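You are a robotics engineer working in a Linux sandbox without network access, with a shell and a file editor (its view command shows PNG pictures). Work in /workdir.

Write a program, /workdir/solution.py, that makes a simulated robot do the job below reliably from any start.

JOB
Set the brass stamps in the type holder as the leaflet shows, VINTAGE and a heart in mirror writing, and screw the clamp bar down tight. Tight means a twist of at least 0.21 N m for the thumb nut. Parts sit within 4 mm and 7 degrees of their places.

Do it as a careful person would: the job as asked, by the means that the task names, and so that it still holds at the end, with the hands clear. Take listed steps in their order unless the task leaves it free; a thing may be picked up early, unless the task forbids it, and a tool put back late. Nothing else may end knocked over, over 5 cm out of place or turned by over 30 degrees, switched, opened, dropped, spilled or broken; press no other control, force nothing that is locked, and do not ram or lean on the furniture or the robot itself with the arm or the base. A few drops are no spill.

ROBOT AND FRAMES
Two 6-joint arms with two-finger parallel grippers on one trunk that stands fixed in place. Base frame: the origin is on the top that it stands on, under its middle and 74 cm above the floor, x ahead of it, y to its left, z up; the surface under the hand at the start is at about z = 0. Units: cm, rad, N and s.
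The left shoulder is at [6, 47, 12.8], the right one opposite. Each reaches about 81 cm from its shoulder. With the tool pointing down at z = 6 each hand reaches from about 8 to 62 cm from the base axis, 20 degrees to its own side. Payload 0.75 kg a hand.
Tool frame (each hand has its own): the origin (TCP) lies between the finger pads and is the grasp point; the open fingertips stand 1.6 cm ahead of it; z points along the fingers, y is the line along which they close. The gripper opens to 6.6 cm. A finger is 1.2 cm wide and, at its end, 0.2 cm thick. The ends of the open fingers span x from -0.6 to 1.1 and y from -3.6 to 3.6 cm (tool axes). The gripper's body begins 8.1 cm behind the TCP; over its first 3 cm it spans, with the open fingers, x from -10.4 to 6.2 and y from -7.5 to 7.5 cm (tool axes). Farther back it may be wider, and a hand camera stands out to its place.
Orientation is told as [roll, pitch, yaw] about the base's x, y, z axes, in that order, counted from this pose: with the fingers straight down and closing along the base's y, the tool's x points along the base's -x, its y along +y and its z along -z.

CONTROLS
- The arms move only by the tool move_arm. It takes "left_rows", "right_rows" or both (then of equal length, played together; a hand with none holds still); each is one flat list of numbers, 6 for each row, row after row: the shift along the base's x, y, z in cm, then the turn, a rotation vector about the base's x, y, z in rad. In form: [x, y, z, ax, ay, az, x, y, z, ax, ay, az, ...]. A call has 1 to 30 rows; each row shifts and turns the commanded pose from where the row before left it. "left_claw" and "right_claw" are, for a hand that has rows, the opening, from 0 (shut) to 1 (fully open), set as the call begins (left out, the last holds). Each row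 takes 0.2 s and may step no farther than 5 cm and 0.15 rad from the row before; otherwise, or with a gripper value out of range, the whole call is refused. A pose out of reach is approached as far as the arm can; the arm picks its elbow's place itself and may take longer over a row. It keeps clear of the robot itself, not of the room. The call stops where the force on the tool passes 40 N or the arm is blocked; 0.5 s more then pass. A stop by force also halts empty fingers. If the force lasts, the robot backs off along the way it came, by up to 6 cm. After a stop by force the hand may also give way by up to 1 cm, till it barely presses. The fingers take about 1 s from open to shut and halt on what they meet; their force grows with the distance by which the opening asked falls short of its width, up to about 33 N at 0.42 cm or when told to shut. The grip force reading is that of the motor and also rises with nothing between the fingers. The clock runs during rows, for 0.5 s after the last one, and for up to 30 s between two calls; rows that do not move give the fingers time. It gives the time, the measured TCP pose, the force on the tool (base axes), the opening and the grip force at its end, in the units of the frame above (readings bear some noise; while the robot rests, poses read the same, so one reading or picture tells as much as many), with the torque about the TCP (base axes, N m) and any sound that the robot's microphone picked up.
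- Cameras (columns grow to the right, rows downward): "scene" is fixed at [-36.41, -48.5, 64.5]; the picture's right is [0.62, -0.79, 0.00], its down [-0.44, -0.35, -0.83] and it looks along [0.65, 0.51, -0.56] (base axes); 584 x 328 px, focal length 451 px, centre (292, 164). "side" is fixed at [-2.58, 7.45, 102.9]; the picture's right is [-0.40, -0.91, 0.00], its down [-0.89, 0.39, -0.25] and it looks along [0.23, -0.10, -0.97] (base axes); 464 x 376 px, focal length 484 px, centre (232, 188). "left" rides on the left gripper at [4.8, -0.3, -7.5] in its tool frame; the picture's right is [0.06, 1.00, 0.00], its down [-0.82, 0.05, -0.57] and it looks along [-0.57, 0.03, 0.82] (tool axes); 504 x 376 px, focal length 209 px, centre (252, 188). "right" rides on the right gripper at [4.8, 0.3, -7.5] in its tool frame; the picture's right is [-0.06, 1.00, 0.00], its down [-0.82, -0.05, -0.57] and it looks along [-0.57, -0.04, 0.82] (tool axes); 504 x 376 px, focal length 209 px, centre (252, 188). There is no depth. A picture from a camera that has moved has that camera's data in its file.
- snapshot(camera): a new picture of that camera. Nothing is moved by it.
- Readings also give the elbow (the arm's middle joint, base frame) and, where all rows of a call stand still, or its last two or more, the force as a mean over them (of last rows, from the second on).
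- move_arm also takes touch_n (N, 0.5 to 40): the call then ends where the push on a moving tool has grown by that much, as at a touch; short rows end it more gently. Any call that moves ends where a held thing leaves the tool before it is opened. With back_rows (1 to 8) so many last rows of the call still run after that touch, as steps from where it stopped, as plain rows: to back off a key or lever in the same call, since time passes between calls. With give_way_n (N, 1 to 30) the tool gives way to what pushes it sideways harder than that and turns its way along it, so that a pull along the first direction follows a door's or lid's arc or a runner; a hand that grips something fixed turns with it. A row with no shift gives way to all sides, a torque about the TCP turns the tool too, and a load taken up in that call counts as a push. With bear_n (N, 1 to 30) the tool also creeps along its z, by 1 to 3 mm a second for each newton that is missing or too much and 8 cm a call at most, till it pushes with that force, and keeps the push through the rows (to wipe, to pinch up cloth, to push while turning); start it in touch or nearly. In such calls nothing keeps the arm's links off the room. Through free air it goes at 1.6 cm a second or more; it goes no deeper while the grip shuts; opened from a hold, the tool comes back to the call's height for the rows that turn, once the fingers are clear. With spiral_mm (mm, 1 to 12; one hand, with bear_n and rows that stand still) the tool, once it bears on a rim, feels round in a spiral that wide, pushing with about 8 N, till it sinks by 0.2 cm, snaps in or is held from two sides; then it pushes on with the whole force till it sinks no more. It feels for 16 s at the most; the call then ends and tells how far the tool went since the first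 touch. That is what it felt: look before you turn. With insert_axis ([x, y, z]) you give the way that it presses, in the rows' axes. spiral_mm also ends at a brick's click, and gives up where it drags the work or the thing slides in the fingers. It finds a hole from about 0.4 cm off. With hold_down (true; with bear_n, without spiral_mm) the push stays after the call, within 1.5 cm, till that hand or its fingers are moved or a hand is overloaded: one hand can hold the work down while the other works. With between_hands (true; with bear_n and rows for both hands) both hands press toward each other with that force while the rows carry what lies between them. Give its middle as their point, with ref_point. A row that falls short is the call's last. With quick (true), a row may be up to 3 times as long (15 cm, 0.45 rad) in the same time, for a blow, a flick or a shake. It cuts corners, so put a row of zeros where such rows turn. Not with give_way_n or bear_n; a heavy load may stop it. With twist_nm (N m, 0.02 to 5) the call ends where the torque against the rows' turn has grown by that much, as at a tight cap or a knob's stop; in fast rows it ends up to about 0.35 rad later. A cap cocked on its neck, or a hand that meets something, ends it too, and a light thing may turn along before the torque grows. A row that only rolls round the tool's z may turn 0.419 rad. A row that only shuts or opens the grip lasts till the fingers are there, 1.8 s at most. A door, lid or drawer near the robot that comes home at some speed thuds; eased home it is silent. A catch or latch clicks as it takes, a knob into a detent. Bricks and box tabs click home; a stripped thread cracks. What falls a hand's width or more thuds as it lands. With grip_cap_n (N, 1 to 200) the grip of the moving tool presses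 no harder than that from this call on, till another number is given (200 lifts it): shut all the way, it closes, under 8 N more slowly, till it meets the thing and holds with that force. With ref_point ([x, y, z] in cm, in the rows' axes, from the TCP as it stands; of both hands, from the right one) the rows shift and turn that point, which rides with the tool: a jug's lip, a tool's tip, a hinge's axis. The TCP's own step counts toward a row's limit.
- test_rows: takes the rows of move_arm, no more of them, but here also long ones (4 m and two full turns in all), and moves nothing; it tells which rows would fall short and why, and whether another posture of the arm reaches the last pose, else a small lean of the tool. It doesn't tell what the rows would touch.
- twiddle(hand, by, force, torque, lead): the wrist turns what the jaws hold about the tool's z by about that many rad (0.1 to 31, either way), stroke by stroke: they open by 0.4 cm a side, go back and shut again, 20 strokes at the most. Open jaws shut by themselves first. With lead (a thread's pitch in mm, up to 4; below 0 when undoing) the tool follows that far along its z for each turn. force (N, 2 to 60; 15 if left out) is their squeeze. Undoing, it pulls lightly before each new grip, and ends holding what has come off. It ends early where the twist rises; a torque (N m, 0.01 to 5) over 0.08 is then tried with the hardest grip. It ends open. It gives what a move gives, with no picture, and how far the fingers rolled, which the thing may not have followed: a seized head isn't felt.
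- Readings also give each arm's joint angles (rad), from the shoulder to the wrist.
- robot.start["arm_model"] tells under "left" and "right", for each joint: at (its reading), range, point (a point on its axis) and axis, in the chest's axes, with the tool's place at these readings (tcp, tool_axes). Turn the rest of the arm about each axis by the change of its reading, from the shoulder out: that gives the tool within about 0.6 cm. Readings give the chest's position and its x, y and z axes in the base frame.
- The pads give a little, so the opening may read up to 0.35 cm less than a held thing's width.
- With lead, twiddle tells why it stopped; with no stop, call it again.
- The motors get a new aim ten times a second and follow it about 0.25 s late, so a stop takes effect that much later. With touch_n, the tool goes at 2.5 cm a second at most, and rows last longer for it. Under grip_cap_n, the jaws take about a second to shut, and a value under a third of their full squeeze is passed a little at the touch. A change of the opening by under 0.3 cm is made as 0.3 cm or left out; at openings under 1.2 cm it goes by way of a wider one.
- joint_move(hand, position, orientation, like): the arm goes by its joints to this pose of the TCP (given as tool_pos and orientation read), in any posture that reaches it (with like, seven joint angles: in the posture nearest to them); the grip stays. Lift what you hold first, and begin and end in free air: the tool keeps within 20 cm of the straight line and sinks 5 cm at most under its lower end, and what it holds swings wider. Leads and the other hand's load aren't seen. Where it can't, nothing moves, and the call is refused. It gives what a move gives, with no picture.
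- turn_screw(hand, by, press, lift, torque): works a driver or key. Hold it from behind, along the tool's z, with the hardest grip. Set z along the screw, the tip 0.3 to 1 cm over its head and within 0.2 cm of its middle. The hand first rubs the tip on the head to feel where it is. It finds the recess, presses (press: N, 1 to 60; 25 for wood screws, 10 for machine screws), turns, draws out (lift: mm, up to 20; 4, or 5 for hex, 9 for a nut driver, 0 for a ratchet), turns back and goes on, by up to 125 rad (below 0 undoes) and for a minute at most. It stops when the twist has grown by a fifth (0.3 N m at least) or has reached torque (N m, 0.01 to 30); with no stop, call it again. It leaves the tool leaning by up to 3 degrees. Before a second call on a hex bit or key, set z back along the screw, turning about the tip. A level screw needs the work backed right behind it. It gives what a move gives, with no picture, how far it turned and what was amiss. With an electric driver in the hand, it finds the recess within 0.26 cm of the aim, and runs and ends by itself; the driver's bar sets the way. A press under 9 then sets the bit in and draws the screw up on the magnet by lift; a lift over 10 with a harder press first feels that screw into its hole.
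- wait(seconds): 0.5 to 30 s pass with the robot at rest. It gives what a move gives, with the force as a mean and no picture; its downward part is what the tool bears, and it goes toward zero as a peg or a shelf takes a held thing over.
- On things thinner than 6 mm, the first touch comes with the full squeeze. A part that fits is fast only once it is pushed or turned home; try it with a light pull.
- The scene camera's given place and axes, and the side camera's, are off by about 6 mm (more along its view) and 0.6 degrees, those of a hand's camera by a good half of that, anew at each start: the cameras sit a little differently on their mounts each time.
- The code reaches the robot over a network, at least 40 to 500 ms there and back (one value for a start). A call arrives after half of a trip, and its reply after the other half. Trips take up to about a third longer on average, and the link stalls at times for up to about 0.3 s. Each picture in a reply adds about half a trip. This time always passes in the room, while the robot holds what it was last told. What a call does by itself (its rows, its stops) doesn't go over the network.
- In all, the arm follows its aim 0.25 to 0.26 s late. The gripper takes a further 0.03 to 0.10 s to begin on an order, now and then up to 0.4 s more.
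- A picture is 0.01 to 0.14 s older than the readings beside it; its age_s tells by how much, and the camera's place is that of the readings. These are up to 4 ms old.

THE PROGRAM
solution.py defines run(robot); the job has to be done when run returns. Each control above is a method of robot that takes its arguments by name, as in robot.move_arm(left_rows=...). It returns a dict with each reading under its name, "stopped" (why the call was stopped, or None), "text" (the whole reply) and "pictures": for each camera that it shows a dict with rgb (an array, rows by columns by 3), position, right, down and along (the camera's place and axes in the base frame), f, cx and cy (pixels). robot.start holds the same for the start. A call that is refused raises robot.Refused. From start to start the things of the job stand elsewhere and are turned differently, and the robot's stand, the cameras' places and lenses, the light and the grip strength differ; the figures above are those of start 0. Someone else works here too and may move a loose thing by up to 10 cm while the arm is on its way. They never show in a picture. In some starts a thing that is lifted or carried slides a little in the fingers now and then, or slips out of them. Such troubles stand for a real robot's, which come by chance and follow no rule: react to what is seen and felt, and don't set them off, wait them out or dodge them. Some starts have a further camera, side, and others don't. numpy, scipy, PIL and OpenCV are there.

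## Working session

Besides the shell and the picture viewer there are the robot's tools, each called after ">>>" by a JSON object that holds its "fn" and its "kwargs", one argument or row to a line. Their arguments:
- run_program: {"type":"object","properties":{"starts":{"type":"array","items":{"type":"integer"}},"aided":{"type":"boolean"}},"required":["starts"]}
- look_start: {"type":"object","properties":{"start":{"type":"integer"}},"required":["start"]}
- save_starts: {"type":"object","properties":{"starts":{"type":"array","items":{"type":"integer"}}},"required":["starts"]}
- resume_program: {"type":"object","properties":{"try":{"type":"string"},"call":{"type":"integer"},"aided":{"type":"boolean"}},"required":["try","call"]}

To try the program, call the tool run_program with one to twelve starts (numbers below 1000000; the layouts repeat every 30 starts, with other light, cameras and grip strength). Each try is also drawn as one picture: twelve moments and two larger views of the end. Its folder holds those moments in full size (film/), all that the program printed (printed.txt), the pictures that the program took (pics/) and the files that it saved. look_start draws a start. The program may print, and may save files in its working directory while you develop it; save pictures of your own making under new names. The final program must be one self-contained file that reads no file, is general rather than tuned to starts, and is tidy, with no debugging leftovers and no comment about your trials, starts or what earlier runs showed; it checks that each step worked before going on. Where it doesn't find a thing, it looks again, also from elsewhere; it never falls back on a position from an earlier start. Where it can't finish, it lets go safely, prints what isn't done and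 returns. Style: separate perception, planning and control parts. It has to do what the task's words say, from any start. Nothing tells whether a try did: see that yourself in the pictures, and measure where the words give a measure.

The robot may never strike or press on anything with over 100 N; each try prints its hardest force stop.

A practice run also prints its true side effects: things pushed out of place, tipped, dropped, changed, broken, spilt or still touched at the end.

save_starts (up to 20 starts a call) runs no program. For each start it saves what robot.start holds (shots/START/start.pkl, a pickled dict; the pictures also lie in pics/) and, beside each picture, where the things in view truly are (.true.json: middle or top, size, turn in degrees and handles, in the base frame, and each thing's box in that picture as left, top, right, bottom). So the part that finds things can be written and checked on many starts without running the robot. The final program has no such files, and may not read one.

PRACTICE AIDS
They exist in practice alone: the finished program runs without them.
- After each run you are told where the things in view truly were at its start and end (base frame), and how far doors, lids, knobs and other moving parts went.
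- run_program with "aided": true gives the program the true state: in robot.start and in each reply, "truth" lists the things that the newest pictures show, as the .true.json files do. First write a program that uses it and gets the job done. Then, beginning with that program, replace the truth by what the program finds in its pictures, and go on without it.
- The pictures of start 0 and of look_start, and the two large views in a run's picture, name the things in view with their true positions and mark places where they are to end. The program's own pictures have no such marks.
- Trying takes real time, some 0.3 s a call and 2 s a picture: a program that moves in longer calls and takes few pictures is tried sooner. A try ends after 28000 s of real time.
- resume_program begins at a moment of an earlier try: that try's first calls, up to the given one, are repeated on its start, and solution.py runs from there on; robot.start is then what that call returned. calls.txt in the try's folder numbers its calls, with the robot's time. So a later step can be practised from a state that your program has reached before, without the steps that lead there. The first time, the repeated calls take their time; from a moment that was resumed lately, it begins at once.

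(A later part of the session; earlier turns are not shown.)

View /workdir/runs/048_start538/film.png

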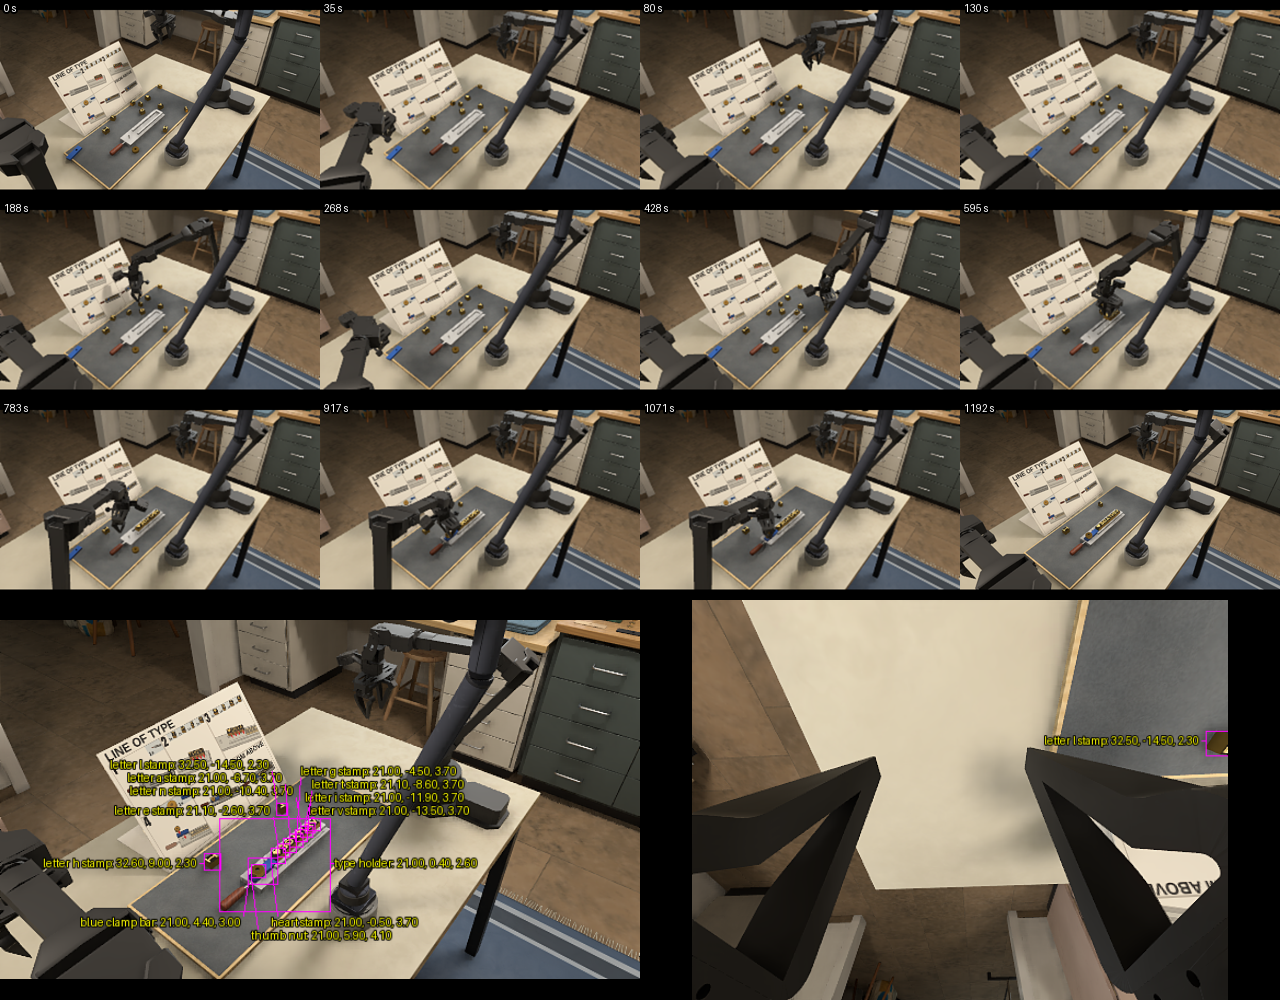

